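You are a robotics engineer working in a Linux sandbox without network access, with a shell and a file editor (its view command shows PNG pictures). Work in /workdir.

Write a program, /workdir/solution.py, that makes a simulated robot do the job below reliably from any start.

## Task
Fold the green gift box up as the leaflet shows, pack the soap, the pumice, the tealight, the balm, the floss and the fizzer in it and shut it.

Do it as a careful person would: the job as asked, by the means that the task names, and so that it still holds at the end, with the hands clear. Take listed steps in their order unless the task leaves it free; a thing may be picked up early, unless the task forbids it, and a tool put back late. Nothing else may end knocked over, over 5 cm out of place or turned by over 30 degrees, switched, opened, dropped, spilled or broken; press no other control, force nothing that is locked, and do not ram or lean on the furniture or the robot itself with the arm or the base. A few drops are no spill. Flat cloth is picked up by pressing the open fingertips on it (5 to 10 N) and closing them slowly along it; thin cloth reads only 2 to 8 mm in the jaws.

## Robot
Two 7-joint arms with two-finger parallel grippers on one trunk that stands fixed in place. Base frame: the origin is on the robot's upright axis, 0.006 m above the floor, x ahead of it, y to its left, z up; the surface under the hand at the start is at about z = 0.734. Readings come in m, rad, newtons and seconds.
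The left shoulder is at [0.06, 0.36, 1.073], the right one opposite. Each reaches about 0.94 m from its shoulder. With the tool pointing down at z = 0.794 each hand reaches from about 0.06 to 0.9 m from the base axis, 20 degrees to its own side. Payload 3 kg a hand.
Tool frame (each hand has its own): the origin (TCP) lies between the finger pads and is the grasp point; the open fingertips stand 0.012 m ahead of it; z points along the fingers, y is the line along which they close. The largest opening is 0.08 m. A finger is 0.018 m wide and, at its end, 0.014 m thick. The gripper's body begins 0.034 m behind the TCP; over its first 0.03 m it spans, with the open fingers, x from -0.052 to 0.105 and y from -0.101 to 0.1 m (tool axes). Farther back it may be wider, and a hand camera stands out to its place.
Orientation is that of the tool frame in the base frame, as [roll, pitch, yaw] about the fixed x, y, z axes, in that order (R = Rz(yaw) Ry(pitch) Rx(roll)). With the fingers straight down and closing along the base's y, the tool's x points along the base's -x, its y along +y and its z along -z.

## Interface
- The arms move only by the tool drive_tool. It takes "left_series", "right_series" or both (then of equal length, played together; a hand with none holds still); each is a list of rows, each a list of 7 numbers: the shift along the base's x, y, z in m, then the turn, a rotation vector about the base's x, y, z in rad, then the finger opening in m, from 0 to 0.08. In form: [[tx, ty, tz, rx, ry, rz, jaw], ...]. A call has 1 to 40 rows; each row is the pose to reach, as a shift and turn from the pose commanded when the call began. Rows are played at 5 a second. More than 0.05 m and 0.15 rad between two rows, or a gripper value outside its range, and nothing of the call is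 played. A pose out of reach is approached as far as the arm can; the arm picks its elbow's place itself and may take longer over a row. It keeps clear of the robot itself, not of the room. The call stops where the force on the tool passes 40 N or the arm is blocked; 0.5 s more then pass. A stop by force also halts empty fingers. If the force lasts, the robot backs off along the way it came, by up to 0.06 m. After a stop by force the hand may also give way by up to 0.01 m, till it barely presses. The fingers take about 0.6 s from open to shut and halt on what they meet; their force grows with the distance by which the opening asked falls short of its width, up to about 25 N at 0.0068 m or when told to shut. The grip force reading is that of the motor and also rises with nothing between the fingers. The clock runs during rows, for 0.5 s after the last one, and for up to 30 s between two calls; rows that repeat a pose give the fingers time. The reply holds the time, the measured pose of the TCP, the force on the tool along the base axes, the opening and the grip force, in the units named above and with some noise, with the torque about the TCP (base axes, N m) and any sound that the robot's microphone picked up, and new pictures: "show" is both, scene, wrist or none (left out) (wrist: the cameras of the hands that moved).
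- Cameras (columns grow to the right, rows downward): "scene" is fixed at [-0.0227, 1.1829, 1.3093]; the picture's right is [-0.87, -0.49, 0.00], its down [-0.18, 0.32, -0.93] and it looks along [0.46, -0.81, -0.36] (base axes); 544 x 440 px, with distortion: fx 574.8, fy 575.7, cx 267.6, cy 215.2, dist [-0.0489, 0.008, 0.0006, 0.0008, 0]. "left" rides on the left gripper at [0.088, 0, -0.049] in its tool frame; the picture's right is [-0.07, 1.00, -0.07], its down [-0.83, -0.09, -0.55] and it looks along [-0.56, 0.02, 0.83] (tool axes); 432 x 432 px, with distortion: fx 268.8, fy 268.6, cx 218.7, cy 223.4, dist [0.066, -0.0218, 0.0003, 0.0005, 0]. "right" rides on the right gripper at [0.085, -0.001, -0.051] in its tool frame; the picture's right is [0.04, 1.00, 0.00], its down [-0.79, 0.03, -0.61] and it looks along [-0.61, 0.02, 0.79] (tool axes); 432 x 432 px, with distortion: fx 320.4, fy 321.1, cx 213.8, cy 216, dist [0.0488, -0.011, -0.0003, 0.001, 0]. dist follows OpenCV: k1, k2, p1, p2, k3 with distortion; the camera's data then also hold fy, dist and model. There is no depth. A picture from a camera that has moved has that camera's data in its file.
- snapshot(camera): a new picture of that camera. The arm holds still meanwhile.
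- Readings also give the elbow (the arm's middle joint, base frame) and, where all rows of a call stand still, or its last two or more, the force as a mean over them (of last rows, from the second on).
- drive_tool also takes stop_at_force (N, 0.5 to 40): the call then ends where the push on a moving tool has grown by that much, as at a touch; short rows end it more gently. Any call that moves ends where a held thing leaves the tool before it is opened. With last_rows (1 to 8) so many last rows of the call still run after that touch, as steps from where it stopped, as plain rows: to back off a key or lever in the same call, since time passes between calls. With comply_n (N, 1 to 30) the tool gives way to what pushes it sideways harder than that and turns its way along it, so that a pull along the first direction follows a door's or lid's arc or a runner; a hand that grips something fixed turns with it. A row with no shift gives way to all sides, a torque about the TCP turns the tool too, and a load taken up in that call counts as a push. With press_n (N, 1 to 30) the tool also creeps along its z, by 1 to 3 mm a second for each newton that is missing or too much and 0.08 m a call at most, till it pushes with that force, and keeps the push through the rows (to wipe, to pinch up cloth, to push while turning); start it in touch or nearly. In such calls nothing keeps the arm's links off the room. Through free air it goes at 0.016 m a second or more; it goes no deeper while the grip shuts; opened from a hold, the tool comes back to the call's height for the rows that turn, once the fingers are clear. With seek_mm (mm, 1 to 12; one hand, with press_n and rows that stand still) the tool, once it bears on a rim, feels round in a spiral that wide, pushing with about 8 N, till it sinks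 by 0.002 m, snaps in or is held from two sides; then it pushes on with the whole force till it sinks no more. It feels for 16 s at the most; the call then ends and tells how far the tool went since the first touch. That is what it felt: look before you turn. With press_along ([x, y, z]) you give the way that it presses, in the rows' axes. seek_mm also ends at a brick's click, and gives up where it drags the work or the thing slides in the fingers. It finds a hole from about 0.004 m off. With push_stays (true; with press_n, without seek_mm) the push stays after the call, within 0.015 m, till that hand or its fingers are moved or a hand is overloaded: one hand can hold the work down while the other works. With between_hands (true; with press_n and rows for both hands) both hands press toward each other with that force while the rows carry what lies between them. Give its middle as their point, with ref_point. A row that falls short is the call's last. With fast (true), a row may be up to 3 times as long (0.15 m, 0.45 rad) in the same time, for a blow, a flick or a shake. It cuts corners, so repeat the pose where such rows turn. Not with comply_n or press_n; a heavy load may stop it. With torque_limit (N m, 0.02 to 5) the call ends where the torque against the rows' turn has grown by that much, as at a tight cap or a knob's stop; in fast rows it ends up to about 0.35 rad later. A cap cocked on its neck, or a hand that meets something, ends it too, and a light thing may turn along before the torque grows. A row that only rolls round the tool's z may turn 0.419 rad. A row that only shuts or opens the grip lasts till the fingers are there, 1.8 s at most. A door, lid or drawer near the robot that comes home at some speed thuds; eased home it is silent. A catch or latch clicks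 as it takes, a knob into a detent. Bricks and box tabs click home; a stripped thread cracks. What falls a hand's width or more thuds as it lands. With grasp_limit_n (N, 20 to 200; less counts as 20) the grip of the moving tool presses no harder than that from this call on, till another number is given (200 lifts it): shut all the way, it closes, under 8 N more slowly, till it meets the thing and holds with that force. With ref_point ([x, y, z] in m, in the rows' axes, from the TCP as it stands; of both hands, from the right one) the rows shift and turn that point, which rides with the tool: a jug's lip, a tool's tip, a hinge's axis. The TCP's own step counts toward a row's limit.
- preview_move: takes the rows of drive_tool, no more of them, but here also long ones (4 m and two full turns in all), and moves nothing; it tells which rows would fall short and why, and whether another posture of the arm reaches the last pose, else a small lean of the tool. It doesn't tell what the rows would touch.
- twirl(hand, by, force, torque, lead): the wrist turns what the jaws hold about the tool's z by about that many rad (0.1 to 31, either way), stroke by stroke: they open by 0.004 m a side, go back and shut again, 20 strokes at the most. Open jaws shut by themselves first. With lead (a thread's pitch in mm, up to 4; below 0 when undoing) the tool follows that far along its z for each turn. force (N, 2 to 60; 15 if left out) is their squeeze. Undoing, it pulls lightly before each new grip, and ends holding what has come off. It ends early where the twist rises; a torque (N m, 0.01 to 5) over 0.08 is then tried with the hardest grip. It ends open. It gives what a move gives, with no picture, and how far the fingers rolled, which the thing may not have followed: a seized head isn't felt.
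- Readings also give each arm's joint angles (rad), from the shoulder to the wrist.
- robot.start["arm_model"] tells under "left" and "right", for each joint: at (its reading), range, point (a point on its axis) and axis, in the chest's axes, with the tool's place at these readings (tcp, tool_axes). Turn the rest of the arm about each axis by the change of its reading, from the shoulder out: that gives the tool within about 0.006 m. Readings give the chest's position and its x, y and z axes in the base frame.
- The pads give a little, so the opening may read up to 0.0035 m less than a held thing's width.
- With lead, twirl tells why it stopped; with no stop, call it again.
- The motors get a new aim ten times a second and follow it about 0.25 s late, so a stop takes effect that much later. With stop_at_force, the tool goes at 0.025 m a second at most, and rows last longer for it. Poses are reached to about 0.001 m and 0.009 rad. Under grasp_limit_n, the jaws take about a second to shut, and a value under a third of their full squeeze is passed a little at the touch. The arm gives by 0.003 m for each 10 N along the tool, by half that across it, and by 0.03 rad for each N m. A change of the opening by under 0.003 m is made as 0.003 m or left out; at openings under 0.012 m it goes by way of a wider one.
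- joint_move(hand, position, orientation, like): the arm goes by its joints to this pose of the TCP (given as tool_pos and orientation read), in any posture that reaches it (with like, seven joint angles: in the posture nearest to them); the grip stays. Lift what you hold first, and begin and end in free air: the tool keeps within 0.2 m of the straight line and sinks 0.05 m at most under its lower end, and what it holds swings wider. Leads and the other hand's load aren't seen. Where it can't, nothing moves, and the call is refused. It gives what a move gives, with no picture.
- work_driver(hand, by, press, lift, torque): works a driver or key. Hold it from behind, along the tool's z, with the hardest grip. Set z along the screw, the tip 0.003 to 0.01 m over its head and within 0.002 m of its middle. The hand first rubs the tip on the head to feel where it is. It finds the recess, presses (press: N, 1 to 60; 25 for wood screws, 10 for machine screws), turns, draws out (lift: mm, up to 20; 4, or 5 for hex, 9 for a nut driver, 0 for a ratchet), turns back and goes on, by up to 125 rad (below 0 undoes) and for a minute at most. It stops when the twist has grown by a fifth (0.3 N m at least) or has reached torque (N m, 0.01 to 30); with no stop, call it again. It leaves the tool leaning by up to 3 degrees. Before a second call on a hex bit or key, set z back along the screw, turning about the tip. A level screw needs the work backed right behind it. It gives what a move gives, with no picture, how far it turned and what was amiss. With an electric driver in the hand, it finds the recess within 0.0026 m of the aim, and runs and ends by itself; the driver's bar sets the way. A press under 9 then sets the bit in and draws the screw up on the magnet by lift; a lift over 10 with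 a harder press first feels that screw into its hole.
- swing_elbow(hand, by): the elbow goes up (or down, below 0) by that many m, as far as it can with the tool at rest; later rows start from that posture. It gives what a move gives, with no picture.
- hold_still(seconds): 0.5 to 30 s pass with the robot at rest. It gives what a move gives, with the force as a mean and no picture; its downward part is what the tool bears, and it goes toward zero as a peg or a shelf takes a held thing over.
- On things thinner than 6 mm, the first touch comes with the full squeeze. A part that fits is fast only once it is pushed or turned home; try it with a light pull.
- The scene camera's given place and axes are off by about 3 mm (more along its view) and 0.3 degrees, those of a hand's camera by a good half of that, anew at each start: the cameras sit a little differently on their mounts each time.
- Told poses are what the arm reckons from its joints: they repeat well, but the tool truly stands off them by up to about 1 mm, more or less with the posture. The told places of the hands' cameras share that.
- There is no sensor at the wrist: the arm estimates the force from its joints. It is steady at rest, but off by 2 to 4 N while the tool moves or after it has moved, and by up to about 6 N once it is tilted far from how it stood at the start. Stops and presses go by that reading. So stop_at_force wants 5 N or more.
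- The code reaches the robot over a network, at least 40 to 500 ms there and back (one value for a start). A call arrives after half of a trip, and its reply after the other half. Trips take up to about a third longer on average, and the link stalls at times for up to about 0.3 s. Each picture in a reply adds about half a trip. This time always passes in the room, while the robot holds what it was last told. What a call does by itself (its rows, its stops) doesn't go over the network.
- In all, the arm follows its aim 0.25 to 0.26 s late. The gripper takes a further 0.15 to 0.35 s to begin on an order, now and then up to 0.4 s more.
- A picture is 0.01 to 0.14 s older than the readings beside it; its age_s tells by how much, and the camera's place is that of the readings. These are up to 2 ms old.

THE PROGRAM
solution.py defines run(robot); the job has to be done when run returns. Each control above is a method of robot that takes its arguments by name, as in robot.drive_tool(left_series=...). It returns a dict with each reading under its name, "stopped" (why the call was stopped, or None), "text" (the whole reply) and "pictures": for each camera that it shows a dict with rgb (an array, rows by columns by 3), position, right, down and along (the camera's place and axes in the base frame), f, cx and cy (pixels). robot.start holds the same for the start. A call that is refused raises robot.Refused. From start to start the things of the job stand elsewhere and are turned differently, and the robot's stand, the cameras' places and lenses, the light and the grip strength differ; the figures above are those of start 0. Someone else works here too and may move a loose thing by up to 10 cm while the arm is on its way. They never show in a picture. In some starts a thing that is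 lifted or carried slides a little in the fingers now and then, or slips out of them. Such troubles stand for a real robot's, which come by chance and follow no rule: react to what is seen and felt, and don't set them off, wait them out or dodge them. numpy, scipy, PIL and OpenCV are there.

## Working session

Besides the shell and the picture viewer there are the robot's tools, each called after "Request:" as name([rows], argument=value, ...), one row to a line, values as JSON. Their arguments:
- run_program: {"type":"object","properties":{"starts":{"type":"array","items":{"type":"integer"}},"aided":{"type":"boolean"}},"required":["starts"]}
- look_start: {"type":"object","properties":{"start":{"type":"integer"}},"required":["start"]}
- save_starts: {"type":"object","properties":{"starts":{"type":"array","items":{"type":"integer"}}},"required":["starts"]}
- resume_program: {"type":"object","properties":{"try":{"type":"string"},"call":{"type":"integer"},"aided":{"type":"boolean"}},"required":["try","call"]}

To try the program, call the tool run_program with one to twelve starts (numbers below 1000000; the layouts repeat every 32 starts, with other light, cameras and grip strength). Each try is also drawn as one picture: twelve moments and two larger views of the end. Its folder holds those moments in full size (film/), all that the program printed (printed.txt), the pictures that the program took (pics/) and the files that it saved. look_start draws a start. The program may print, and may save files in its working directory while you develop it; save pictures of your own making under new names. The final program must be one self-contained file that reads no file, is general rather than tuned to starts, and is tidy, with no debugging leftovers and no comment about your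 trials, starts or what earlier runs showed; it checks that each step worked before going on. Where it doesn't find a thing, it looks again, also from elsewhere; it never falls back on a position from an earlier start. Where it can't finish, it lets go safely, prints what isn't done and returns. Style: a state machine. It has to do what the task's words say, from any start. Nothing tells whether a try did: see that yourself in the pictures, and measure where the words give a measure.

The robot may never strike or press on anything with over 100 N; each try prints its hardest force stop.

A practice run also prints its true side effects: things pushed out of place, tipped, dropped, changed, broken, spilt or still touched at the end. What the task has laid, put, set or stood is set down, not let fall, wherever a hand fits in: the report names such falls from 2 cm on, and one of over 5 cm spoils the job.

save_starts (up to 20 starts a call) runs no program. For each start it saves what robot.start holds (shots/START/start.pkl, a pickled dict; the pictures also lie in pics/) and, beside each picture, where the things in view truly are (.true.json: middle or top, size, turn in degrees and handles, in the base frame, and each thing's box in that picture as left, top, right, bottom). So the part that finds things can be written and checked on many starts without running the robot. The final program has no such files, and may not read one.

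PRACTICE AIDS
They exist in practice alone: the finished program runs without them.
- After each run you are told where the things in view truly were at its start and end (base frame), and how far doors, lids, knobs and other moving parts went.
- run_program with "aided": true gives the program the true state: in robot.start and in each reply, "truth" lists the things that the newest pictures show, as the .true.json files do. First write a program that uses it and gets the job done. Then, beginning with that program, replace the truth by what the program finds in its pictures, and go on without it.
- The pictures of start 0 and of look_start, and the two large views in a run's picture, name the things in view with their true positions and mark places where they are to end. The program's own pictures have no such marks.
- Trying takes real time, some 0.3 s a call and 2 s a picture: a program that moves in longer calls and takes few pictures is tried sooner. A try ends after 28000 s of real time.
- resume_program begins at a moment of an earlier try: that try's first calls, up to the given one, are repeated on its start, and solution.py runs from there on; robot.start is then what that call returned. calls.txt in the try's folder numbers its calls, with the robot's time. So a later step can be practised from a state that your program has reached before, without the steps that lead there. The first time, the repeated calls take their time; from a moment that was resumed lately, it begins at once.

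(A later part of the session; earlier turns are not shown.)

```bash
cd /workdir && ls && ls dev src runs | head -120 && wc -l src/* dev/man.py dev/lib1.py && cat dev/mk
```

```text
dev
pics
runs
shots
solution.py
src
start0
dev:
__pycache__
f
geo.py
l
lay.py
lib0.py
lib1.py
main.py
man.py
mk
mont.py
ortho.py
sim.py
t1.py
t2.py
t3.py
v1.py
vis0.py

runs:
003_start0
004_start0
005_start2
006_start2
007_start2
008_start2
009_start2
010_start2
011_start2
012_start2
013_start2
014_start2
015_start2
016_start2
017_start2
018_start2
019_start2
020_start2
021_start2
022_start2
023_start2
024_start2
025_start2
026_start2
027_start2
028_start2
029_start2
030_start2
031_start2
032_start2
033_start2
034_start2
035_start2
036_start2
037_start2
038_start2
039_start2
040_start2
041_start2
042_start2
043_start2
044_start1
044_start10
044_start11
044_start14
044_start15
044_start3
044_start4
044_start5
044_start6
044_start7
044_start8
044_start9

src:
a_geometry.py
b_box.py
c_things.py
  161 src/a_geometry.py
  195 src/b_box.py
  107 src/c_things.py
  151 dev/man.py
   96 dev/lib1.py
  710 total
#!/bin/bash
cd /workdir; cat src/[a-z]_*.py > dev/main.py
```

```bash
cd /workdir && cat src/a_geometry.py src/b_box.py src/c_things.py
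```

```text
"""Fold the green gift box, pack the six things in it and shut it.

Lengths are in mm and angles in degrees. The box's own frame has its origin on the table under
the middle of its floor, x to the right and y toward the lid. A hand's pose is the vector
[x, y, z, heading, tilt, roll, jaw]; the heading is the side on which its camera stands.
"""
import itertools
from dataclasses import dataclass, replace

import cv2
import numpy as np
from scipy.ndimage import map_coordinates
from scipy.optimize import least_squares, minimize
from scipy.spatial.transform import Rotation

HANDS = ('left', 'right')
FLIP = np.diag([1.0, -1.0, -1.0])
TIP, HALF, THICK = 12.0, 8.7, 13.5      # a fingertip's lead on the TCP, half width and thickness


# ---------------------------------------------------------------- geometry

def vec(*values):
    return np.array(values, float)


def unit(v):
    return v / np.linalg.norm(v, axis=-1, keepdims=True)


def cosd(angle):
    return np.cos(np.radians(angle))


def sind(angle):
    return np.sin(np.radians(angle))


def wrap(angle, period=360):
    return (angle + period / 2) % period - period / 2


def rz(angle):
    c, s = cosd(angle), sind(angle)
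    return np.array([[c, -s, 0], [s, c, 0], [0, 0, 1]])


def axes(q):
    """The tool's axes in a pose."""
    return Rotation.from_euler('ZYX', q[3:6], degrees=True).as_matrix() @ FLIP


def angles(tool_axes, near):
    """Heading (the one nearest to `near`), tilt and roll of these tool axes."""
    heading, tilt, roll = Rotation.from_matrix(tool_axes @ FLIP).as_euler('ZYX', degrees=True)
    return near + wrap(heading - near), tilt, roll


def pose(point, heading=180, tilt=0, roll=0, jaw=0, at=(0, 0, TIP)):
    """The pose that puts the tool's point `at` on `point`."""
    q = vec(0, 0, 0, heading, tilt, roll, jaw)
    q[:3] = np.asarray(point) - axes(q) @ at
    return q


def shifted(q, shift):
    return np.r_[q[:3] + shift, q[3:]]


def opened(q, jaw):
    return np.r_[q[:6], np.clip(jaw, 0, 80)]


def swung(q, point, axis, angle):
    """The pose turned about a line."""
    turn = Rotation.from_rotvec(np.radians(angle) * axis).as_matrix()
    return np.r_[point + turn @ (q[:3] - point), angles(turn @ axes(q), q[3]), q[6]]


class Frame:
    """A frame that lies on the table."""

    def __init__(self, origin, yaw):
        self.origin, self.yaw, self.turn = np.array(origin, float), yaw, rz(yaw)

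    def point(self, x, y, z=0):
        return self.origin + self.turn @ vec(x, y, z)

    def local(self, points):
        return (points - self.origin) @ self.turn

    def toward(self, other, share):
        return Frame(self.origin + share * (other.origin - self.origin),
                     self.yaw + share * wrap(other.yaw - self.yaw))

    def side(self, k, x, y, z, tilt=0, jaw=0, at=(0, 0, TIP), roll=0, swing=0):
        """A pose of the hand on side k (-1 left, 1 right), mirrored for the left one.

        Unswung, the camera points outward; `at` is (outward, toward the lid, along the fingers).
        """
        heading = 180 + wrap(self.yaw + 90) + k * (90 + swing)
        return pose(self.point(k * x, y, z), heading, tilt, k * roll, jaw, (at[0], -k * at[1], at[2]))


class View:
    """A picture with its camera."""

    def __init__(self, picture):
        self.rgb = np.asarray(picture['rgb'], np.float32)
        self.eye = 1000 * np.asarray(picture['position'], float)
        self.axes = np.column_stack([picture['right'], picture['down'], picture['along']])
        self.focal = vec(picture['f'], picture.get('fy', picture['f']))
        self.centre = vec(picture['cx'], picture['cy'])
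        self.dist = picture.get('dist', np.zeros(5))
        r, g, b = np.moveaxis(np.log(cv2.GaussianBlur(self.rgb, (0, 0), 0.7) + 8), 2, 0)
        self.green = np.clip(np.minimum(g - r - 0.17, g - b + 0.2) / 0.15, -1, 1)

    def project(self, points):
        seen = (points - self.eye) @ self.axes
        x, y = np.moveaxis(np.clip(seen[..., :2] / np.maximum(seen[..., 2:], 1), -1.3, 1.3), -1, 0)
        k1, k2, p1, p2, k3 = self.dist
        r = x * x + y * y
        gain = 1 + r * (k1 + r * (k2 + r * k3))
        return self.centre + self.focal * np.stack(
            [x * gain + 2 * p1 * x * y + p2 * (r + 2 * x * x),
             y * gain + 2 * p2 * x * y + p1 * (r + 2 * y * y)], -1)

    def shows(self, pixels, margin=2):
        return np.all((pixels > margin) & (pixels < vec(*self.rgb.shape[1::-1]) - 1 - margin), -1)

    def greenness(self, pixels):
        return map_coordinates(self.green, [pixels[..., 1], pixels[..., 0]], order=1, mode='nearest')

    def plan(self, image, xs, ys, z):
        """The image laid out on a level plane (rows along x), and where it is known."""
        x, y = np.meshgrid(xs, ys, indexing='ij')
        pixels = self.project(np.dstack([x, y, np.full(x.shape, z)])).astype(np.float32)
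        return (cv2.remap(image, pixels, None, cv2.INTER_LINEAR, borderMode=cv2.BORDER_REPLICATE),
                self.shows(pixels))


def find_table_edge(groups, z):
    """The frame on the table's front edge: the line that each group of views shows as an edge."""
    xs, ys = np.arange(230, 620, 1.5), np.arange(-540, 541, 6.0)
    slopes = np.tan(np.radians(np.arange(-10, 10.1, 0.2)))
    rows = np.arange(len(xs))[:, None] + slopes[:, None, None] * ys / 1.5
    columns = np.broadcast_to(np.arange(len(ys)), rows.shape)
    scores = []
    for group in groups:
        total, count = 0, 0
        for view in group:
            image, known = view.plan(view.rgb, xs, ys, z)
            image = np.log(cv2.GaussianBlur(image, (0, 0), 1.0) + 8)
            rise = np.linalg.norm(np.gradient(image, axis=0), axis=2)
            total, count = total + np.tanh(rise / 0.06) * known, count + known
        total, count = (map_coordinates(np.float32(a), [rows, columns], order=1).sum(2) for a in (total, count))
        scores.append((total + 10) / (count + 30))
    slope, row = np.unravel_index(np.argmax(np.prod(scores, 0)), scores[0].shape)
    return Frame((xs[row], 0, z), -90 - np.degrees(np.arctan(slopes[slope])))


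# ---------------------------------------------------------------- seeing the box

SIDE = {-1: 'left', 1: 'right'}


class Panel:
    """One convex piece of the 3 mm card as it lies in the flat blank; its first edge is its crease."""

    def __init__(self, parent, corners, creases=(0,)):
        self.parent = parent
        self.corners = np.c_[np.array(corners, float), np.zeros(len(corners))]
        steps = np.roll(self.corners, -1, 0) - self.corners
        outward = unit(np.cross(steps, (0, 0, 1)))
        outward *= np.sign(outward[0] @ (self.corners[0] - self.corners.mean(0)))
        self.axis = np.cross((0, 0, 1), outward[0])
        self.solid = np.r_[self.corners + (0, 0, 1.5), self.corners - (0, 0, 1.5)]
        self.normals = np.r_[outward, [(0, 0, 1), (0, 0, -1)]]
        self.offsets = np.r_[np.sum(outward * self.corners, 1), 1.5, 1.5]
        self.is_green = np.r_[np.isin(np.arange(len(corners)), creases), True, True]
        counts = np.maximum(np.linalg.norm(steps, axis=1) // 4, 1).astype(int)
        edge = np.repeat(np.arange(len(corners)), counts)
        share = np.concatenate([(np.arange(n) + 0.5) / n for n in counts])
        self.rim = self.corners[edge] + share[:, None] * steps[edge]
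        self.rim_along, self.rim_out = unit(steps)[edge], outward[edge]

    def hit(self, eye, rays):
        """How far along each ray it meets the card, and whether the card is green there."""
        slope = rays @ self.normals.T + 1e-9
        reach = (self.offsets - self.normals @ eye) / slope
        entry = np.where(slope < 0, reach, -np.inf)
        met = entry.max(1) < np.where(slope > 0, reach, np.inf).min(1)
        return np.where(met, entry.max(1), np.inf), met & self.is_green[entry.argmax(1)]


def cut_blank():
    def strip(parent, y0, y1, half0, half1, creases=(0, 2)):
        return Panel(parent, [(-half0, y0), (half0, y0), (half1, y1), (-half1, y1)], creases)

    panels = {'floor': strip(None, -64, 64, 91.5, 91.5, range(4)),
              'front': strip('floor', -64, -102, 92.5, 92.5),
              'top': strip('front', -102, -109, 88, 88),
              'inner': strip('top', -109, -144, 88, 85.5, (0,)),
              'back': strip('floor', 64, 102, 91.5, 91.5),
              'lid': strip('back', 102, 220.3, 86.7, 86.7, range(4)),
              'flap': strip('lid', 220.3, 249, 81, 70.5, (0,))}
    for k, side in SIDE.items():
        for name, parent, corners, creases in (
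                ('side', 'floor', [(91.5, -61), (91.5, 61), (128.5, 61), (128.5, -61)], (0, 1, 3)),
                ('front ear', f'{side} side', [(95, -61), (126.7, -61), (126.7, -89), (117.5, -109), (95, -109)], (0,)),
                ('back ear', f'{side} side', [(95, 61), (126.7, 61), (126.7, 87), (117.5, 106), (95, 106)], (0,)),
                ('wing', 'lid', [(86.7, 107.5), (86.7, 213), (116, 202), (116, 141), (108, 126), (99, 114)], (0,))):
            panels[f'{side} {name}'] = Panel(parent, np.array(corners) * (k, 1), creases)
    return panels


PANELS = cut_blank()


class Box(Frame):
    """The box's place on the table and the angle of each crease."""

    def __init__(self, origin, yaw, folds=None):
        super().__init__(origin, yaw)
        self.folds = dict(folds or dict.fromkeys(PANELS, 0.0))

    def changed(self, names, change):
        """The box after a change of x, y, yaw and the named creases."""
        folds = {name: self.folds[name] + by for name, by in zip(names, change[3:])}
        return Box(self.origin + (*change[:2], 0), self.yaw + change[2], self.folds | folds)

    def frames(self):
        """The turn and shift that carry each panel from the flat blank into the room."""
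        frames = {None: (self.turn, self.origin + (0, 0, 1.5))}
        turns = Rotation.from_rotvec([p.axis * self.folds[n] for n, p in PANELS.items()], degrees=True)
        for (name, panel), fold in zip(PANELS.items(), turns.as_matrix()):
            turn, shift = frames[panel.parent]
            frames[name] = turn @ fold, shift + turn @ (panel.corners[0] - fold @ panel.corners[0])
        del frames[None]
        return frames

    def solids(self):
        return [PANELS[name].solid @ turn.T + shift for name, (turn, shift) in self.frames().items()]

    def cover(self, views):
        """How much more green than other ground the box's shape covers in the views."""
        solids, total = self.solids(), 0
        ends = np.cumsum([len(solid) for solid in solids])[:-1]
        for view in views:
            green = view.green[::2, ::2]
            mask = np.zeros(green.shape, np.uint8)
            for pixels in np.split(np.int32(8 * view.project(np.concatenate(solids))), ends):
                cv2.fillConvexPoly(mask, cv2.convexHull(pixels), 1, shift=4)
            total += green[mask > 0].sum()
        return total

    def edges(self, view, names=PANELS):
        """Where the view should show green ending: rim points by panel, pixels, outward normals."""
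        frames, owners, rims, points, steps = self.frames(), [], [], [], []
        for name in names:
            panel, (turn, shift) = PANELS[name], frames[name]
            eye = (view.eye - shift) @ turn
            rim = panel.rim + (0, 0, 1.5 * np.sign(eye[2]))
            step = unit(np.cross(rim - eye, panel.rim_along))
            step *= np.sign(np.sum(step * panel.rim_out, 1, keepdims=True) + 1e-9)
            owners += [name] * len(rim)
            rims.append(rim)
            points.append(rim @ turn.T + shift)
            steps.append(step @ turn.T)
        owners, rims, points, steps = np.array(owners), *map(np.concatenate, (rims, points, steps))
        rays = np.r_[points - 1.3 * steps, points + 1.3 * steps] - view.eye
        reach, green = map(np.array, zip(*(PANELS[name].hit((view.eye - shift) @ turn, rays @ turn)
                                           for name, (turn, shift) in frames.items())))
        first = reach.argmin(0)
        inside, outside = np.split(green[first, np.arange(len(rays))], 2)
        pixels = view.project(points)
        keep = inside & ~outside & (np.array(list(frames))[first[:len(points)]] == owners) & view.shows(pixels, 6)
        return ({name: rims[keep & (owners == name)] for name in names}, pixels[keep],
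                unit(view.project((points + steps)[keep]) - pixels[keep]))

    def support(self, views, names=PANELS):
        """The share of these panels' expected edges that the views bear out."""
        gaps = np.concatenate([edge_gaps(view, *self.edges(view, names)[1:], 2.0) for view in views])
        return np.isfinite(gaps).sum() / (len(gaps) + 4)

    def snapped(self, views, names=()):
        """The box with its place and the named creases fitted to the nearest edges."""
        box = self
        for reach in (10, 6, 4, 3):
            targets = []
            for view in views:
                rims, pixels, normals = box.edges(view)
                gaps = edge_gaps(view, pixels, normals, reach)
                targets.append((view, rims, pixels + gaps[:, None] * normals, normals))

            def misfit(change):
                frames, parts = box.changed(names, change).frames(), [0.1 * change]
                for view, rims, found, normals in targets:
                    points = np.concatenate([rim @ frames[n][0].T + frames[n][1] for n, rim in rims.items()])
                    parts.append(np.nan_to_num(np.sum((view.project(points) - found) * normals, 1)))
                return np.concatenate(parts)

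            fit = least_squares(misfit, np.zeros(3 + len(names)), loss='cauchy', f_scale=reach / 3, max_nfev=12)
            box = box.changed(names, fit.x)
        return box

    def fitted(self, views, names=()):
        """The box that fits the views, searched for from this one."""
        box, best = self, self.cover(views)
        outer = [name for name in names if 'ear' not in name]
        for size in (8, 4, 2):
            moves = np.diag(size * np.r_[1, 1, 0.5, np.ones(len(outer))])
            for _ in range(12):
                before = best
                for move in np.r_[moves, -moves]:
                    trial = box.changed(outer, move)
                    cover = trial.cover(views)
                    if cover > best + 5:
                        box, best = trial, cover
                if best == before:
                    break
        box = box.snapped(views, outer)
        for name in names:
            if name.startswith(HANDS):
                trials = [Box(box.origin, box.yaw, box.folds | {name: angle}) for angle in range(0, 136, 3)]
                box = max(trials, key=lambda t: t.support(views, [name]) - abs(t.folds[name] - self.folds[name]) / 400)
        return box.snapped(views, names)


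def edge_gaps(view, pixels, normals, reach):
    """How far along each normal green ends in the picture; nan where it doesn't within reach."""
    steps = np.arange(-reach, reach + 0.1, 0.5)
    green = view.greenness(pixels[:, None] + steps[:, None] * normals[:, None])
    before, after = green[:, :-1], green[:, 1:]
    gaps = np.where((before > 0) & (after <= 0), steps[:-1] + 0.5 * before / np.maximum(before - after, 1e-6), np.inf)
    gaps = gaps[np.arange(len(gaps)), np.abs(gaps).argmin(1)]
    return np.where(np.isfinite(gaps), gaps, np.nan)


def find_blank(views, z):
    """The flat blank in these views of the table, or None."""
    xs, ys = np.arange(150, 1100, 4.0), np.arange(-750, 750, 4.0)
    plans = [view.plan(view.green, xs, ys, z + 3) for view in views]
    green = np.float32(sum(image * known for image, known in plans) / (0.01 + sum(known for _, known in plans)))
    found = []
    for yaw in range(-180, 180, 4):
        shape = np.zeros((141, 141), np.float32)
        for panel in PANELS.values():
            cv2.fillConvexPoly(shape, np.int32(np.round((panel.corners @ rz(yaw).T)[:, 1::-1] / 4 + 70)), 1)
        match = cv2.filter2D(green, -1, shape / shape.sum(), borderType=cv2.BORDER_CONSTANT)
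        row, column = np.unravel_index(match.argmax(), match.shape)
        found.append((match.max(), xs[row], ys[column], yaw))
    score, x, y, yaw = max(found)
    return Box((x, y, z), yaw).snapped(views) if score > 0.6 else None


# ---------------------------------------------------------------- seeing the things

@dataclass
class Kind:
    size: tuple         # length, width, height
    corner: float       # radius of the corners seen from above; None for an oval or a disc
    hue: tuple          # log(red / green) and log(green / blue) near the rim
    spread: tuple       # how far each of these strays under other light


KINDS = {'soap': Kind((54, 36, 18), 3, (0.43, -0.15), (0.2, 0.22)),
         'pumice': Kind((56, 37, 19.3), None, (0.03, 0.03), (0.12, 0.18)),
         'tealight': Kind((38, 38, 16), None, (0.04, 0.17), (0.12, 0.2)),
         'balm': Kind((43, 43, 18.3), None, (-0.55, -0.55), (0.5, 0.35)),
         'floss': Kind((46.3, 40.2, 17.2), 5, (0.0, 0.04), (0.12, 0.16)),
         'fizzer': Kind((42, 42, 19), None, (0.2, 1.35), (0.2, 0.7))}


@dataclass
class Thing:
    name: str
    place: np.ndarray   # the middle of its foot
    yaw: float = 0.0    # the direction of its length
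    scale: float = 1.0
    face: tuple = (0, 1, 2)     # which of its sizes lie along, across and upright
    score: float = 0.0

    @property
    def size(self):
        return self.scale * np.take(KINDS[self.name].size, self.face)

    @property
    def flat(self):
        return self.face[2] == 2

    @property
    def round(self):
        return self.size[0] == self.size[1]

    def outline(self, count=48):
        """Evenly spread points of its outline seen from above, and the normals there."""
        half, corner = self.size[:2] / 2, KINDS[self.name].corner if self.flat else 3
        turn = np.arange(1, 362, 2)
        ring = np.c_[cosd(turn), sind(turn)]
        points = ring * half if corner is None else np.sign(ring) * (half - corner) + corner * ring
        way = np.r_[0, np.cumsum(np.linalg.norm(np.diff(points, axis=0), axis=1))]
        marks = (np.arange(count) + 0.5) * way[-1] / count
        before, after = (np.c_[np.interp(marks + d, way, points[:, 0]), np.interp(marks + d, way, points[:, 1])]
                         @ rz(self.yaw)[:2, :2].T for d in (-0.3, 0.3))
        return self.place[:2] + (before + after) / 2, unit(after - before) @ ((0, -1), (1, 0))


class Patch:
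    """A square of a view, laid out at the height of the things' tops."""

    def __init__(self, view, middle, reach, height, cell):
        self.cell, self.floor = cell, middle[2]
        self.corner = middle[:2] - reach
        steps = np.arange(0, 2 * reach, cell)
        image, self.known = view.plan(view.rgb, self.corner[0] + steps, self.corner[1] + steps, self.floor + height)
        r, g, b = np.moveaxis(np.log(cv2.GaussianBlur(image, (0, 0), 0.9) + 12), 2, 0)
        self.hue = np.array([r - g, g - b])
        self.rise = np.array([np.gradient(a, cell) for a in ((r + g) / 2, 2.5 * (r - g), 1.5 * (g - b))])

    def read(self, images, points):
        cells = ((points - self.corner) / self.cell).T
        flat = images.reshape(-1, *self.known.shape)
        return np.reshape([map_coordinates(a, cells, order=1) for a in flat], (*images.shape[:-2], -1))

    def contrast(self, thing):
        """The contrast across each point of the thing's outline, less that along it."""
        points, normals = thing.outline()
        dx, dy = np.moveaxis(self.read(self.rise, points), 1, 0)
        nx, ny = normals.T
        return np.linalg.norm(dx * nx + dy * ny, axis=0) - np.linalg.norm(dy * nx - dx * ny, axis=0)

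    def search(self, name, face, allowed):
        """The best match of the thing's outline and colour among the allowed cells."""
        kind, plain, pad = KINDS[name], Thing(name, np.zeros(3), face=face), int(45 / self.cell)
        across = [np.linalg.norm(self.rise[:, 0] * cosd(a) + self.rise[:, 1] * sind(a), axis=0) for a in range(0, 180, 15)]
        sharp = [np.pad(np.float32(np.tanh(np.maximum(a - b, 0) / 0.05) * self.known), pad)
                 for a, b in zip(across, across[6:] + across[:6])]
        stray = np.sum(((np.moveaxis(self.hue, 0, 2) - kind.hue) / kind.spread) ** 2, 2)
        tint = np.pad(np.float32(self.known / (1 + (stray / 2.5) ** 2)), pad)
        size, best = len(self.known), replace(plain, score=-1)
        for yaw, scale in itertools.product([0] if plain.round else range(0, 180, 10), (0.94, 1, 1.06)):
            points, normals = replace(plain, yaw=yaw, scale=scale).outline(32)
            turns = np.round(np.degrees(np.arctan2(normals[:, 1], normals[:, 0])) / 15).astype(int) % 12
            rim, inner = (np.round(share * points / self.cell).astype(int) + pad for share in (1, 0.85))
            score = (sum(sharp[t][i:i + size, j:j + size] for t, (i, j) in zip(turns, rim)) / 32
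                     * sum(tint[i:i + size, j:j + size] for i, j in inner[::2]) / 16 * allowed)
            cell = np.unravel_index(score.argmax(), score.shape)
            if score[cell] > best.score:
                best = Thing(name, np.r_[self.corner + self.cell * vec(*cell), self.floor], yaw, scale, face, score[cell])
        return best

    def snapped(self, thing):
        """The thing moved onto the sharpest outline close by."""
        def moved(by):
            return replace(thing, place=thing.place + (*by[:2], 0), yaw=thing.yaw + 3 * by[2],
                           scale=np.clip(thing.scale + 0.03 * by[3], 0.87, 1.13))

        fit = minimize(lambda by: -np.mean(np.tanh(self.contrast(moved(by)) / 0.3)), np.zeros(4), method='Nelder-Mead',
                       options={'initial_simplex': np.r_[np.zeros((1, 4)), np.eye(4)], 'xatol': 0.05, 'fatol': 1e-3})
        return moved(fit.x)
```

```bash
cd /workdir && cat dev/lib1.py dev/man.py
```

```text
import numpy as np, sys, pickle
from scipy.spatial.transform import Rotation as Rot
np.set_printoptions(precision=1,suppress=True,linewidth=200)
HANDS=('left','right')
FLIP=np.diag([1.,-1.,-1.])
def V(*a): return np.array(a,float)
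def cosd(a): return np.cos(np.radians(a))
def sind(a): return np.sin(np.radians(a))
def rz(d): return Rot.from_euler('z',d,degrees=True).as_matrix()
def axes(q): return Rot.from_euler('ZYX',q[3:6],degrees=True).as_matrix()@FLIP
def other(h): return 'right' if h=='left' else 'left'
def pose(p,az=180,tilt=0,roll=0,jaw=0,pt=(0,0,12)):
    q=V(0,0,0,az,tilt,roll,jaw); q[:3]=np.asarray(p)-axes(q)@V(*pt); return q
def tolog(): sys.stdout=open('log.txt','w',buffering=1)
class Stop(Exception): pass
class Rig:
    late=False
    def __init__(s,robot):
        s.r=robot; s.o=robot.start; s.q={h:V(0,0,0,180,0,0,80) for h in HANDS}; s.T={}; s.cam={}; s.n=0
        for h in HANDS: s.q[h]=s.meas(h)
        s.note(s.o)
    def note(s,o):
        s.o=o; s.fresh={}
        for h in HANDS:
            p=(o.get('pictures') or {}).get(h)
            if p is not None and h+'_tool_pos' in o:
                m=s.meas(h); R=axes(m)
                s.cam[h]=(R.T@(p['position']*1000-m[:3]),R.T@np.c_[p['right'],p['down'],p['along']])
        for t in o.get('truth') or []:
            n=t['name'].replace('green gift box ','').replace('green gift ','')
            s.T[n]=t; s.fresh[n]=t
    def meas(s,h):
        R=Rot.from_euler('xyz',s.o[h+'_orientation']).as_matrix()
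        a=Rot.from_matrix(R@FLIP).as_euler('ZYX',degrees=True)
        a[0]+=360*round((s.q[h][3]-a[0])/360)
        return np.r_[np.array(s.o[h+'_tool_pos'])*1000,a,np.clip(s.o[h+'_width']*1000,0,80)]
    def go(s,W,v=30,w=8,hold=0,show='none',**kw):
        W={h:np.atleast_2d(np.array(x,float)) for h,x in W.items()}
        n=max(len(x) for x in W.values())
        cur={h:s.q[h] for h in W}; out={h:[] for h in W}
        for i in range(n):
            nx={h:W[h][min(i,len(W[h])-1)] for h in W}
            m=max(1,int(np.ceil(max(max(np.linalg.norm((nx[h]-cur[h])[:3])/v,np.linalg.norm((nx[h]-cur[h])[3:6])/w) for h in W)-1e-6)))
            for h in W:
                for k in range(1,m+1):
                    q=cur[h]+(nx[h]-cur[h])*k/m; q[6]=nx[h][6]; out[h].append(q)
            cur=nx
        for h in W: out[h]+=[out[h][-1]]*hold
        N=len(next(iter(out.values())))
        for a in range(0,N,40):
            rows={h+'_series':[[float(x) for x in np.r_[(q-s.q[h])[:3]/1000,Rot.from_matrix(axes(q)@axes(s.q[h]).T).as_rotvec(),q[6]/1000]] for q in out[h][a:a+40]] for h in W}
            o=s.r.drive_tool(**rows,show=show if a+40>=N else 'none',**kw); s.n+=1
            for h in W: s.q[h]=out[h][min(N,a+40)-1]
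            s.note(o)
            extra=[l for l in o['text'].split('\n') if not l.startswith(('time','left_','right_','chest','truth','left joints','right joints','stops so far','stopped'))]
            if extra: print('   TEXT',s.n,str(extra)[:300])
            if 'out of reach' in o['text']: s.r.snapshot(camera='scene'); raise Stop('reach')
            if o['stopped']:
                print('   STOPPED',s.n,o['stopped'])
                for h in HANDS: s.q[h]=np.r_[s.meas(h)[:6],s.q[h][6]]
                if 'stop_at_force' not in kw:
                    s.r.snapshot(camera='scene'); raise Stop('stop')
                break
        return s.o
    def lookpose(s,h,c,t,down=(1,0,0),jaw=80):
        c=np.array(c,float);a=np.array(t)-c;a/=np.linalg.norm(a);r=np.cross(down,a);r/=np.linalg.norm(r);d=np.cross(a,r)
        Rt=Rot.from_matrix(np.c_[r,d,a]@s.cam[h][1].T).as_matrix()
        e=Rot.from_matrix(Rt@FLIP).as_euler('ZYX',degrees=True); e[0]%=360
        return np.r_[c-Rt@s.cam[h][0],e,jaw]
    def rep(s,tag,hs=HANDS):
        m=''
        for h in hs:
            m+=f" |{h[0]} e{(s.meas(h)-s.q[h])[:3]} F{np.round(s.o[h+'_wrist_force']).astype(int)} w{s.o[h+'_width']*1000:.1f}"
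        a=' '.join(''.join(w[0] for w in n.split())+f"={t['now']:.0f}" for n,t in sorted(s.fresh.items()) if 'now' in t and abs(t['now'])>0.9 and not (s.late and abs(t['now']-90)<2.5 and 'lid' not in n and n!='back wall'))
        b=s.fresh.get('box')
        print(s.n,tag,m,a,(b['centre'],b['yaw'],b['tilt']) if b else '')
    def up(s,h,z): q=s.q[h].copy(); q[2]=z; return q
class Box:
    def __init__(s,c,yaw,z): s.c=V(c[0],c[1],z); s.yaw=yaw; s.R=rz(yaw)
    def p(s,x,y,z=0): return s.c+s.R@V(x,y,z)
    def pose(s,x,y,z,az,tilt=0,roll=0,jaw=0,pt=(0,0,12)): return pose(s.p(x,y,z),(s.yaw+az)%360,tilt,roll,jaw,pt)
    def side(s,k,x,y,z,tilt=0,jaw=0,pt=(0,0,12),roll=0,daz=0):
        """pose for the hand on side k; x outward, pt given as (outward, box y, along fingers)"""
        return s.pose(k*x,y,z,(0 if k>0 else 180)+k*daz,tilt,k*roll,jaw,(pt[0],-k*pt[1],pt[2]))
    def hand(s,k): return 'right' if k*sind(s.yaw)<0 else 'left'
PIV={'left side':(-91.5,0),'right side':(91.5,0),'front wall':(0,-64),'back wall':(0,64)}
def truebox(g,z):
    t=g.T['box']; A=[(0,0)]; P=[t['centre'][:2]]
    for n,a in PIV.items():
        if n in g.fresh: A.append(a); P.append(g.fresh[n]['pivot'][:2])
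    A=np.array(A,float);P=np.array(P)*1000; yaw=t['yaw']
    return Box((P-A@rz(yaw)[:2,:2].T).mean(0),yaw,z)
def turn(q,point,axis,deg):
    R=Rot.from_rotvec(np.radians(deg)*np.asarray(axis)).as_matrix(); e=Rot.from_matrix(R@axes(q)@FLIP).as_euler('ZYX',degrees=True)
    e[0]+=360*round((q[3]-e[0])/360)
    return np.r_[point+R@(q[:3]-point),e,q[6]]
from lib1 import *
def touch(g,h,q):
    g.go({h:q+V(0,0,15,0,0,0,0)}); g.go({h:q-V(0,0,3,0,0,0,0)},v=5,hold=1)
    return g.meas(h)[2]-q[2]
def shift_blank(g,B,T,y=25,sq=1.5):
    def P(b,x,z): return {B.hand(k):b.side(k,x,y,z,pt=(-8.7,0,12)) for k in (-1,1)}
    g.go(P(B,136,60)); g.go(P(B,136,0),v=12); g.go(P(B,128.5-sq,0),v=3,hold=1,show='both'); g.rep('clamp')
    path=[P(Box(B.c+(T.c-B.c)*u,B.yaw+(T.yaw-B.yaw)*u,B.c[2]),128.5-sq,0) for u in np.linspace(0,1,13)[1:]]
    g.go({h:[p[h] for p in path] for h in HANDS},v=10,w=3,hold=1,show='both'); g.rep('moved')
    g.go(P(T,136,0.5),v=4); g.go(P(T,136,60),show='both'); g.rep('rel')
def hold(g,B,k,x=35,y=25,tilt=5,jaw=30):
    return [B.side(k,x,y,z,tilt,jaw,(8.7,0,12)) for z in (60,7,-3)]
def side_up(g,B,k,top=162):
    h=B.hand(k); o=other(h); H=hold(g,B,-k,x=42,y=40,tilt=8); H[2][2]-=2
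    def L(d,z,y=-52): return B.side(k,91.5+d,y,z,30,0,(-8.7,0,3))
    def A(a,y=-52): return L(37*cosd(a)+1.5*sind(a),37*sind(a),y)
    def T(a,t,r=29): return B.side(k,91.5+r*cosd(a)+1.5*sind(a),-10,1.5+r*sind(a)-1.5*cosd(a),t,0,(-8.7,0,12))
    g.go({o:H[:2],h:[L(55,70),L(55,10)]},v=20); g.go({o:H[2],h:L(55,0)},v=2.5)
    g.go({h:[A(a) for a in np.linspace(0,70,8)]+[A(85,-30),T(112,25),T(125,15)]},v=5,w=4,show='both'); g.rep('side')
    for a in (140,top):
        g.go({h:[T(a,5)]},v=2,w=4,show='both'); g.rep(f'side {a}')
    g.r.hold_still(seconds=8)
    g.go({h:[T(140,5),T(115,5,31),T(100,5,55)]},v=8); g.go({o:H[0],h:L(30,80)},v=20,show='both'); g.rep('rel')
def ear_in(g,B,k,e,tilt=8):
    h=B.hand(k)
    def E(a,r,c,z=34,hx=93): return B.side(k,hx-r*sind(a)+1.5*cosd(a),e*(61+r*cosd(a)+1.5*sind(a)),z,tilt,0,(c*8.7,-e*19,-4))
    g.go({h:[E(0,24,-1,80,140),E(0,24,-1,32,140)]},v=20)
    g.go({h:[E(0,36,-1,32),E(30,38,-1,32),E(60,37,-1,33),E(90,35,-1,35)]},v=8,show='both'); g.rep('ear a',[h])
    g.go({h:[E(105,19,1,36),E(125,27,1,35),E(145,31,1),E(160,32,1)]},v=8,show='both',hold=10); g.rep('ear b',[h])
    g.go({h:[E(120,33,1),E(80,33,1,38),E(70,35,1,80)]},v=12,show='both'); g.rep('ear rel',[h])
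def ears(g,B,k):
    h=B.hand(k); o=other(h); H=hold(g,B,-k,x=60,tilt=5)
    g.go({o:H[:2],h:B.side(k,128,-100,60,8)}); g.go({o:H[2]},v=2.5)
    for e in (-1,1): ear_in(g,B,k,e)
    g.go({o:H[0],h:B.side(k,100,40,70,5)},v=20)
def shift_tray(g,B,T):
    def P(b,x,z): return {B.hand(k):b.side(k,x,20,z,2,pt=(-8.7,0,12)) for k in (-1,1)}
    g.go(P(B,112,60)); g.go(P(B,108,1),v=12); g.go(P(B,91.8,1),v=4,hold=1,show='both'); g.rep('clamp')
    g.go(P(T,91.8,1),v=12,w=3,hold=1); g.go(P(T,104,2),v=6); g.go(P(T,110,70),show='both'); g.rep('rel')
def chain(fw,top,r,off=0):
    """point r along the inner wall from the wall's top crease, off toward its outer face"""
    a=fw+top
    return -64-38*cosd(fw)-r*cosd(a)-off*sind(a), 1.5+38*sind(fw)+r*sind(a)-off*cosd(a)
def front1(g,B,k):
    h=B.hand(k); o=other(h); H=hold(g,B,-k,x=36,y=86,tilt=6,jaw=80); H[2][2]-=2
    def C(y,z,x=87,t=35,s=14): return B.side(k,x,y,z,t,36,(-8.7,18+13.5+0.35*s,12-s))
    g.go({o:H[:2],h:[C(-128,80,110),C(-128,10,110)]},v=20); g.go({o:H[2],h:C(-128,-1,110)},v=2.5)
    g.go({h:[C(-128,-1),C(-126,22),C(-113,44),C(-95,58),C(-78,63),C(-62,64)]},v=6,show='both',hold=10); g.rep('f1')
    g.go({h:[C(-95,58),C(-118,45),C(-150,45,90)]},v=10,show='both'); g.rep('f1 rel')
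def front2(g,B,k):
    h=B.hand(k)
    J=40
    def E(fw,top,r,off=1.5): return B.side(k,50,*chain(fw,top,r,off),10,J,(0,J/2+13.5,12))
    def I(a,r=25): return B.side(k,50,-57+r*cosd(a)+1.5*sind(a),39.5-r*sind(a)+1.5*cosd(a)+1.5,10,J,(0,J/2,12))
    def F(y,z,j=J,x=50,t=10): return B.side(k,x,y,z,t,j,(0,j/2,12))
    g.go({h:[E(30,0,35,8)]},v=12)
    for f,a in ((E,(60,0,35)),(E,(90,0,35,5)),(E,(90,20,35)),(E,(90,45,36)),(E,(90,70,40)),(I,(0,)),(I,(25,)),(I,(50,)),(I,(70,))):
        g.go({h:[f(*a)]},v=4,w=4,show='both'); g.rep(f'e{a}',[h])
def front3(g,B,k):
    h=B.hand(k); o=other(h)
    def F(y,z,j,x=50,t=8): return B.side(k,x,y,z,t,j,(0,j/2,12))
    g.go({h:[F(-42,10,40),F(-40,4.5,40)]+[F(-40,4.5,j) for j in (36,32,28,25)]},v=4,hold=1,show='both'); g.rep('dn',[h])
    g.go({o:g.up(o,B.c[2]+70)},v=15,show='both'); g.rep('free',[h])
    for j in (20,16,12,6):
        g.go({h:[F(-65.5+max(j,10)-(2 if j<10 else 0),4.5,j)]},v=3,show='both',hold=2); g.rep(f'j{j}',[h]); print(g.o[h+'_finger_force'])
    g.go({h:[F(-60.5+15,4.5,30)]},hold=3,show='both'); g.rep('open',[h])
    g.go({h:[F(-60.5+15,70,30)]},hold=3,show='both'); g.rep('up',[h])
def front4(g,B,k):
    h=B.hand(k)
    def P(z): return B.side(k,0,-59.5,z,0,0,(0,7,12))
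    g.go({other(h):B.side(-k,160,40,90,0,80)}); g.go({h:[P(60),P(48)]},v=15,hold=2)
    for z in (42,40,38,36,34,32):
        g.go({h:P(z)},v=2,hold=2,show='both'); g.rep(f'p{z}',[h])
    g.go({h:P(70)},v=10,show='both'); g.rep('up',[h])
def grip_front(B,k,z=12,j=0): return B.side(k,62,-60.5,z,10,j)
def wing(g,B,k,first):
    h=B.hand(k); o=other(h); X=B.R[:,0]
    def H(b,x=100,t=35,J=80,r=126): return B.side(k,x,64+r*cosd(b)+1.5,1.5+r*sind(b)-23,t,J,(-8.7,J/2,12))
    def W(w,j,up=0): return B.side(k,86.7+9*cosd(w),64-9*sind(w),117,25,j,(-8.7,0,12+up),daz=-w)
    g.go({o:[grip_front(B,-k,70,30),grip_front(B,-k,12,30)],h:B.side(k,150,150,110,20,80)},v=20)
    g.go({o:[grip_front(B,-k,12,14),grip_front(B,-k)]},hold=4)
    if first:
        T=[turn(grip_front(B,-k),B.p(0,-65.5,0),X,a) for a in (0,10,20)]
        g.go({o:T},w=4,show='both'); g.rep('tilt')
        g.go({h:[H(37,140),H(37)]},v=15)
        g.go({o:T[::-1]},w=4,show='both'); g.rep('level')
    else: g.go({h:[H(34,140),H(34)]},v=15)
    g.go({o:grip_front(B,-k,10)},v=2)
    g.go({h:[H(50),H(65),H(80,98,30),H(90,96,25,r=138)]},v=10,show='both',hold=5); g.rep('up')
    g.go({h:[H(90,96,25,J,138) for J in (70,60,50,40,30,20,12)]+[W(0,0)]},hold=4,show='both'); g.rep('pinch')
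    g.go({h:[W(w,0) for w in range(15,106,15)]},w=8,hold=10,show='both'); g.rep('twist')
    g.go({h:[W(80,0),W(60,0),W(60,25)]},hold=3); g.go({h:[W(60,25,60)]},v=10,show='both'); g.rep('rel')
    g.go({h:B.side(k,130,60,190,5,30)})
def flap(g,B,k,b=46):
    h=B.hand(k)
    def P(b,j,roll=0,dy=0,dz=0): return B.side(k,45,64+156.3*cosd(b)+dy,1.5+156.3*sind(b)+dz,10,j,(0,0,12+4),roll=roll)
    g.go({h:[P(b,70,0,10,70),P(b,70,0,10,0)]},v=15,show='both'); g.rep('straddle')
    g.go({h:[P(b,j,0,min(10,j/2-1.5)) for j in (50,35,28,22,16,10,3,0)]},hold=3,show='both'); g.rep('pinch')
    g.go({h:[P(35,0,15),P(22,0,35)]},v=8,w=5,hold=10,show='both'); g.rep('fold')
    g.go({h:[P(35,0,0),P(35,40)]},v=8,w=5,hold=3,show='both'); g.rep('back')
    g.go({h:[P(45,40,0,0,70)]},v=10,show='both'); g.rep('rel')
def ungrip(g,B,k):
    g.go({B.hand(k):grip_front(B,k,12,30)},hold=2); g.go({B.hand(k):grip_front(B,k,70,30)})
LAY=[('pumice', 41, 33, 125), ('soap', 14, -21, 179), ('balm', 59, -9, 65), ('fizzer', -9, 35, 58), ('floss', -54, 13, 104), ('tealight', -44, -30, 0)]
def pack(g,B,IT):
    for n,x,y,ga in LAY:
        (px,py),yaw,w,ht=IT[n]; h='left' if py>B.c[1] else 'right'; z=B.c[2]
        az=(B.yaw+ga+90-90)%180+90; a0=az if yaw is None else (yaw-90)%180+90
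        o=other(h); home=pose((450,300 if o=='left' else -350,z+150),90 if o=='left' else 270,jaw=80)
        tip=ht-11
        g.go({o:[g.up(o,z+150),home],h:[g.up(h,z+130),pose((px,py,z+130),a0,jaw=w+16),pose((px,py,z+tip),a0,jaw=w+16)]},v=40)
        g.go({h:pose((px,py,z+tip),a0,jaw=0)},hold=3,grasp_limit_n=20); f0=g.r.hold_still(seconds=.5)[h+'_wrist_force']
        g.go({h:[pose((px,py,z+60),a0)]}); f1=g.r.hold_still(seconds=.5)[h+'_wrist_force']; print(n,f0,f1,g.o[h+'_finger_force'])
        g.go({h:[pose((px,py,z+130),a0),pose(B.p(x,y,130),az),pose(B.p(x,y,40),az)]},v=40)
        g.go({h:[pose(B.p(x,y,tip+4),az)]},v=6,hold=1); g.rep('down',[h]); j=g.o[h+'_width']*1000+5
        g.go({h:[pose(B.p(x,y,tip+4),az,jaw=j)]},hold=3); g.go({h:[pose(B.p(x,y,80),az,jaw=j)]},v=15,show='both'); g.rep('placed',[h])
        B=truebox(g,z)
def lid(phi,s,off=1.5): return 64-s*cosd(phi)+off*sind(phi),39.5+s*sind(phi)+off*cosd(phi)
def ridge(phi): return V(64-118.3*cosd(phi),41+118.3*sind(phi))
def shut1(g,B,k,b=33,P=54):
    h=B.hand(k); o=other(h)
    def S(z): return B.side(-k,20,-60,z,40,0,(8.7,0,12),daz=-80)
    def T(yz,x=48): return B.side(k,x,*yz,0,66,(8.7,-33,12),-27,-90)
    def H(b,l=0,r=13): return V(64+38*cosd(b)+118.3*cosd(b+l)+r*cosd(b+l+60)+1.5*sind(b+l+60),1.5+38*sind(b)+118.3*sind(b+l)+r*sind(b+l+60)-1.5*cosd(b+l+60))
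    def W(phi,x,up=0): return B.side(-k,x,*(ridge(phi)+V(0,up-32)),4,0,(-8.7,-13.5,12))
    def both(phi,sq): return {h:T(ridge(phi)-V(phi/8,0),48-sq),o:W(phi,107-sq)}
    g.go({o:[S(110),S(52)],h:[T(H(b)+V(22,70)),T(H(b)+V(22,0))]}); g.go({o:S(31)},v=2.5)
    g.go({h:[T(H(*a)) for a in ((b,0),(45,2),(57,5),(69,8),(80,12))]},v=10,show='both',hold=3); g.rep('up')
    g.go({h:[T(H(87,17)),T(H(90,25,11)),T(ridge(P)-V(P/8,0))]},v=8,show='both'); g.rep('over')
    g.go({o:[S(70),B.side(-k,150,-90,90,25,daz=-55),W(P,150),W(P,107)]},v=20,show='both'); g.rep('free')
    g.go(both(P,21),v=4,show='both',hold=1); g.rep('squeeze')
    for phi in (44,34,24):
        g.go(both(phi,21),v=5,show='both'); g.rep(f'phi{phi}')
    g.go(both(23,8),v=5,show='both'); g.rep('unsqueeze')
def tips(q,sg): return q[:3]+np.array([(x,sg*(q[6]/2+y),12) for x in (-8.7,8.7) for y in (0,13.5)])@axes(q).T
def shut2(g,B,k):
    h=B.hand(k); o=other(h)
    def R(phi,up=0,back=0):
        q=B.side(-k,-8,65.5,0,0,80,(-8.7,40,12),-22,45)
        c=(tips(q,-k)-B.c)@B.R
        q[:3]+=B.R@V(0,back,up+np.max(41+(64-c[:,1])*np.tan(np.radians(phi))-c[:,2]))
        return q
    def F(y,z): return B.side(k,15,y,z,15,80,(-8.7,0,12),daz=-90)
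    def A(phi,f,r=22): return F(*(ridge(phi)+V(-r*cosd(f-phi)-1.5*sind(f-phi),-1.5-r*sind(f-phi)+1.5*cosd(f-phi))))
    g.go({o:[g.up(o,B.c[2]+110),R(20,60,14),R(20,10,14)]},v=15); g.go({o:R(20)},v=3,show='both'); g.rep('rear')
    g.go({h:[g.up(h,B.c[2]+115),F(-72,100),F(-72,78)]},v=15,show='both'); g.rep('front')
    g.go({h:[A(20,f) for f in (60,75,90,112)]},v=4,show='both',hold=1); g.rep('push')
    g.go({h:F(-49,44),o:R(10,-2)},v=2,show='both',hold=1); g.rep('in')
    g.go({h:[F(-62,50),F(-62,80)],o:R(6,-2)},v=8,show='both'); g.rep('back')
    g.go({h:[F(-32,80),F(-32,62)]},v=10); g.go({h:F(-32,38),o:R(7,25,10)},v=2.5,hold=10,show='both'); g.rep('home')
    g.go({h:F(-32,100),o:R(7,80,10)},v=10,hold=10,show='both'); g.rep('rel')
```

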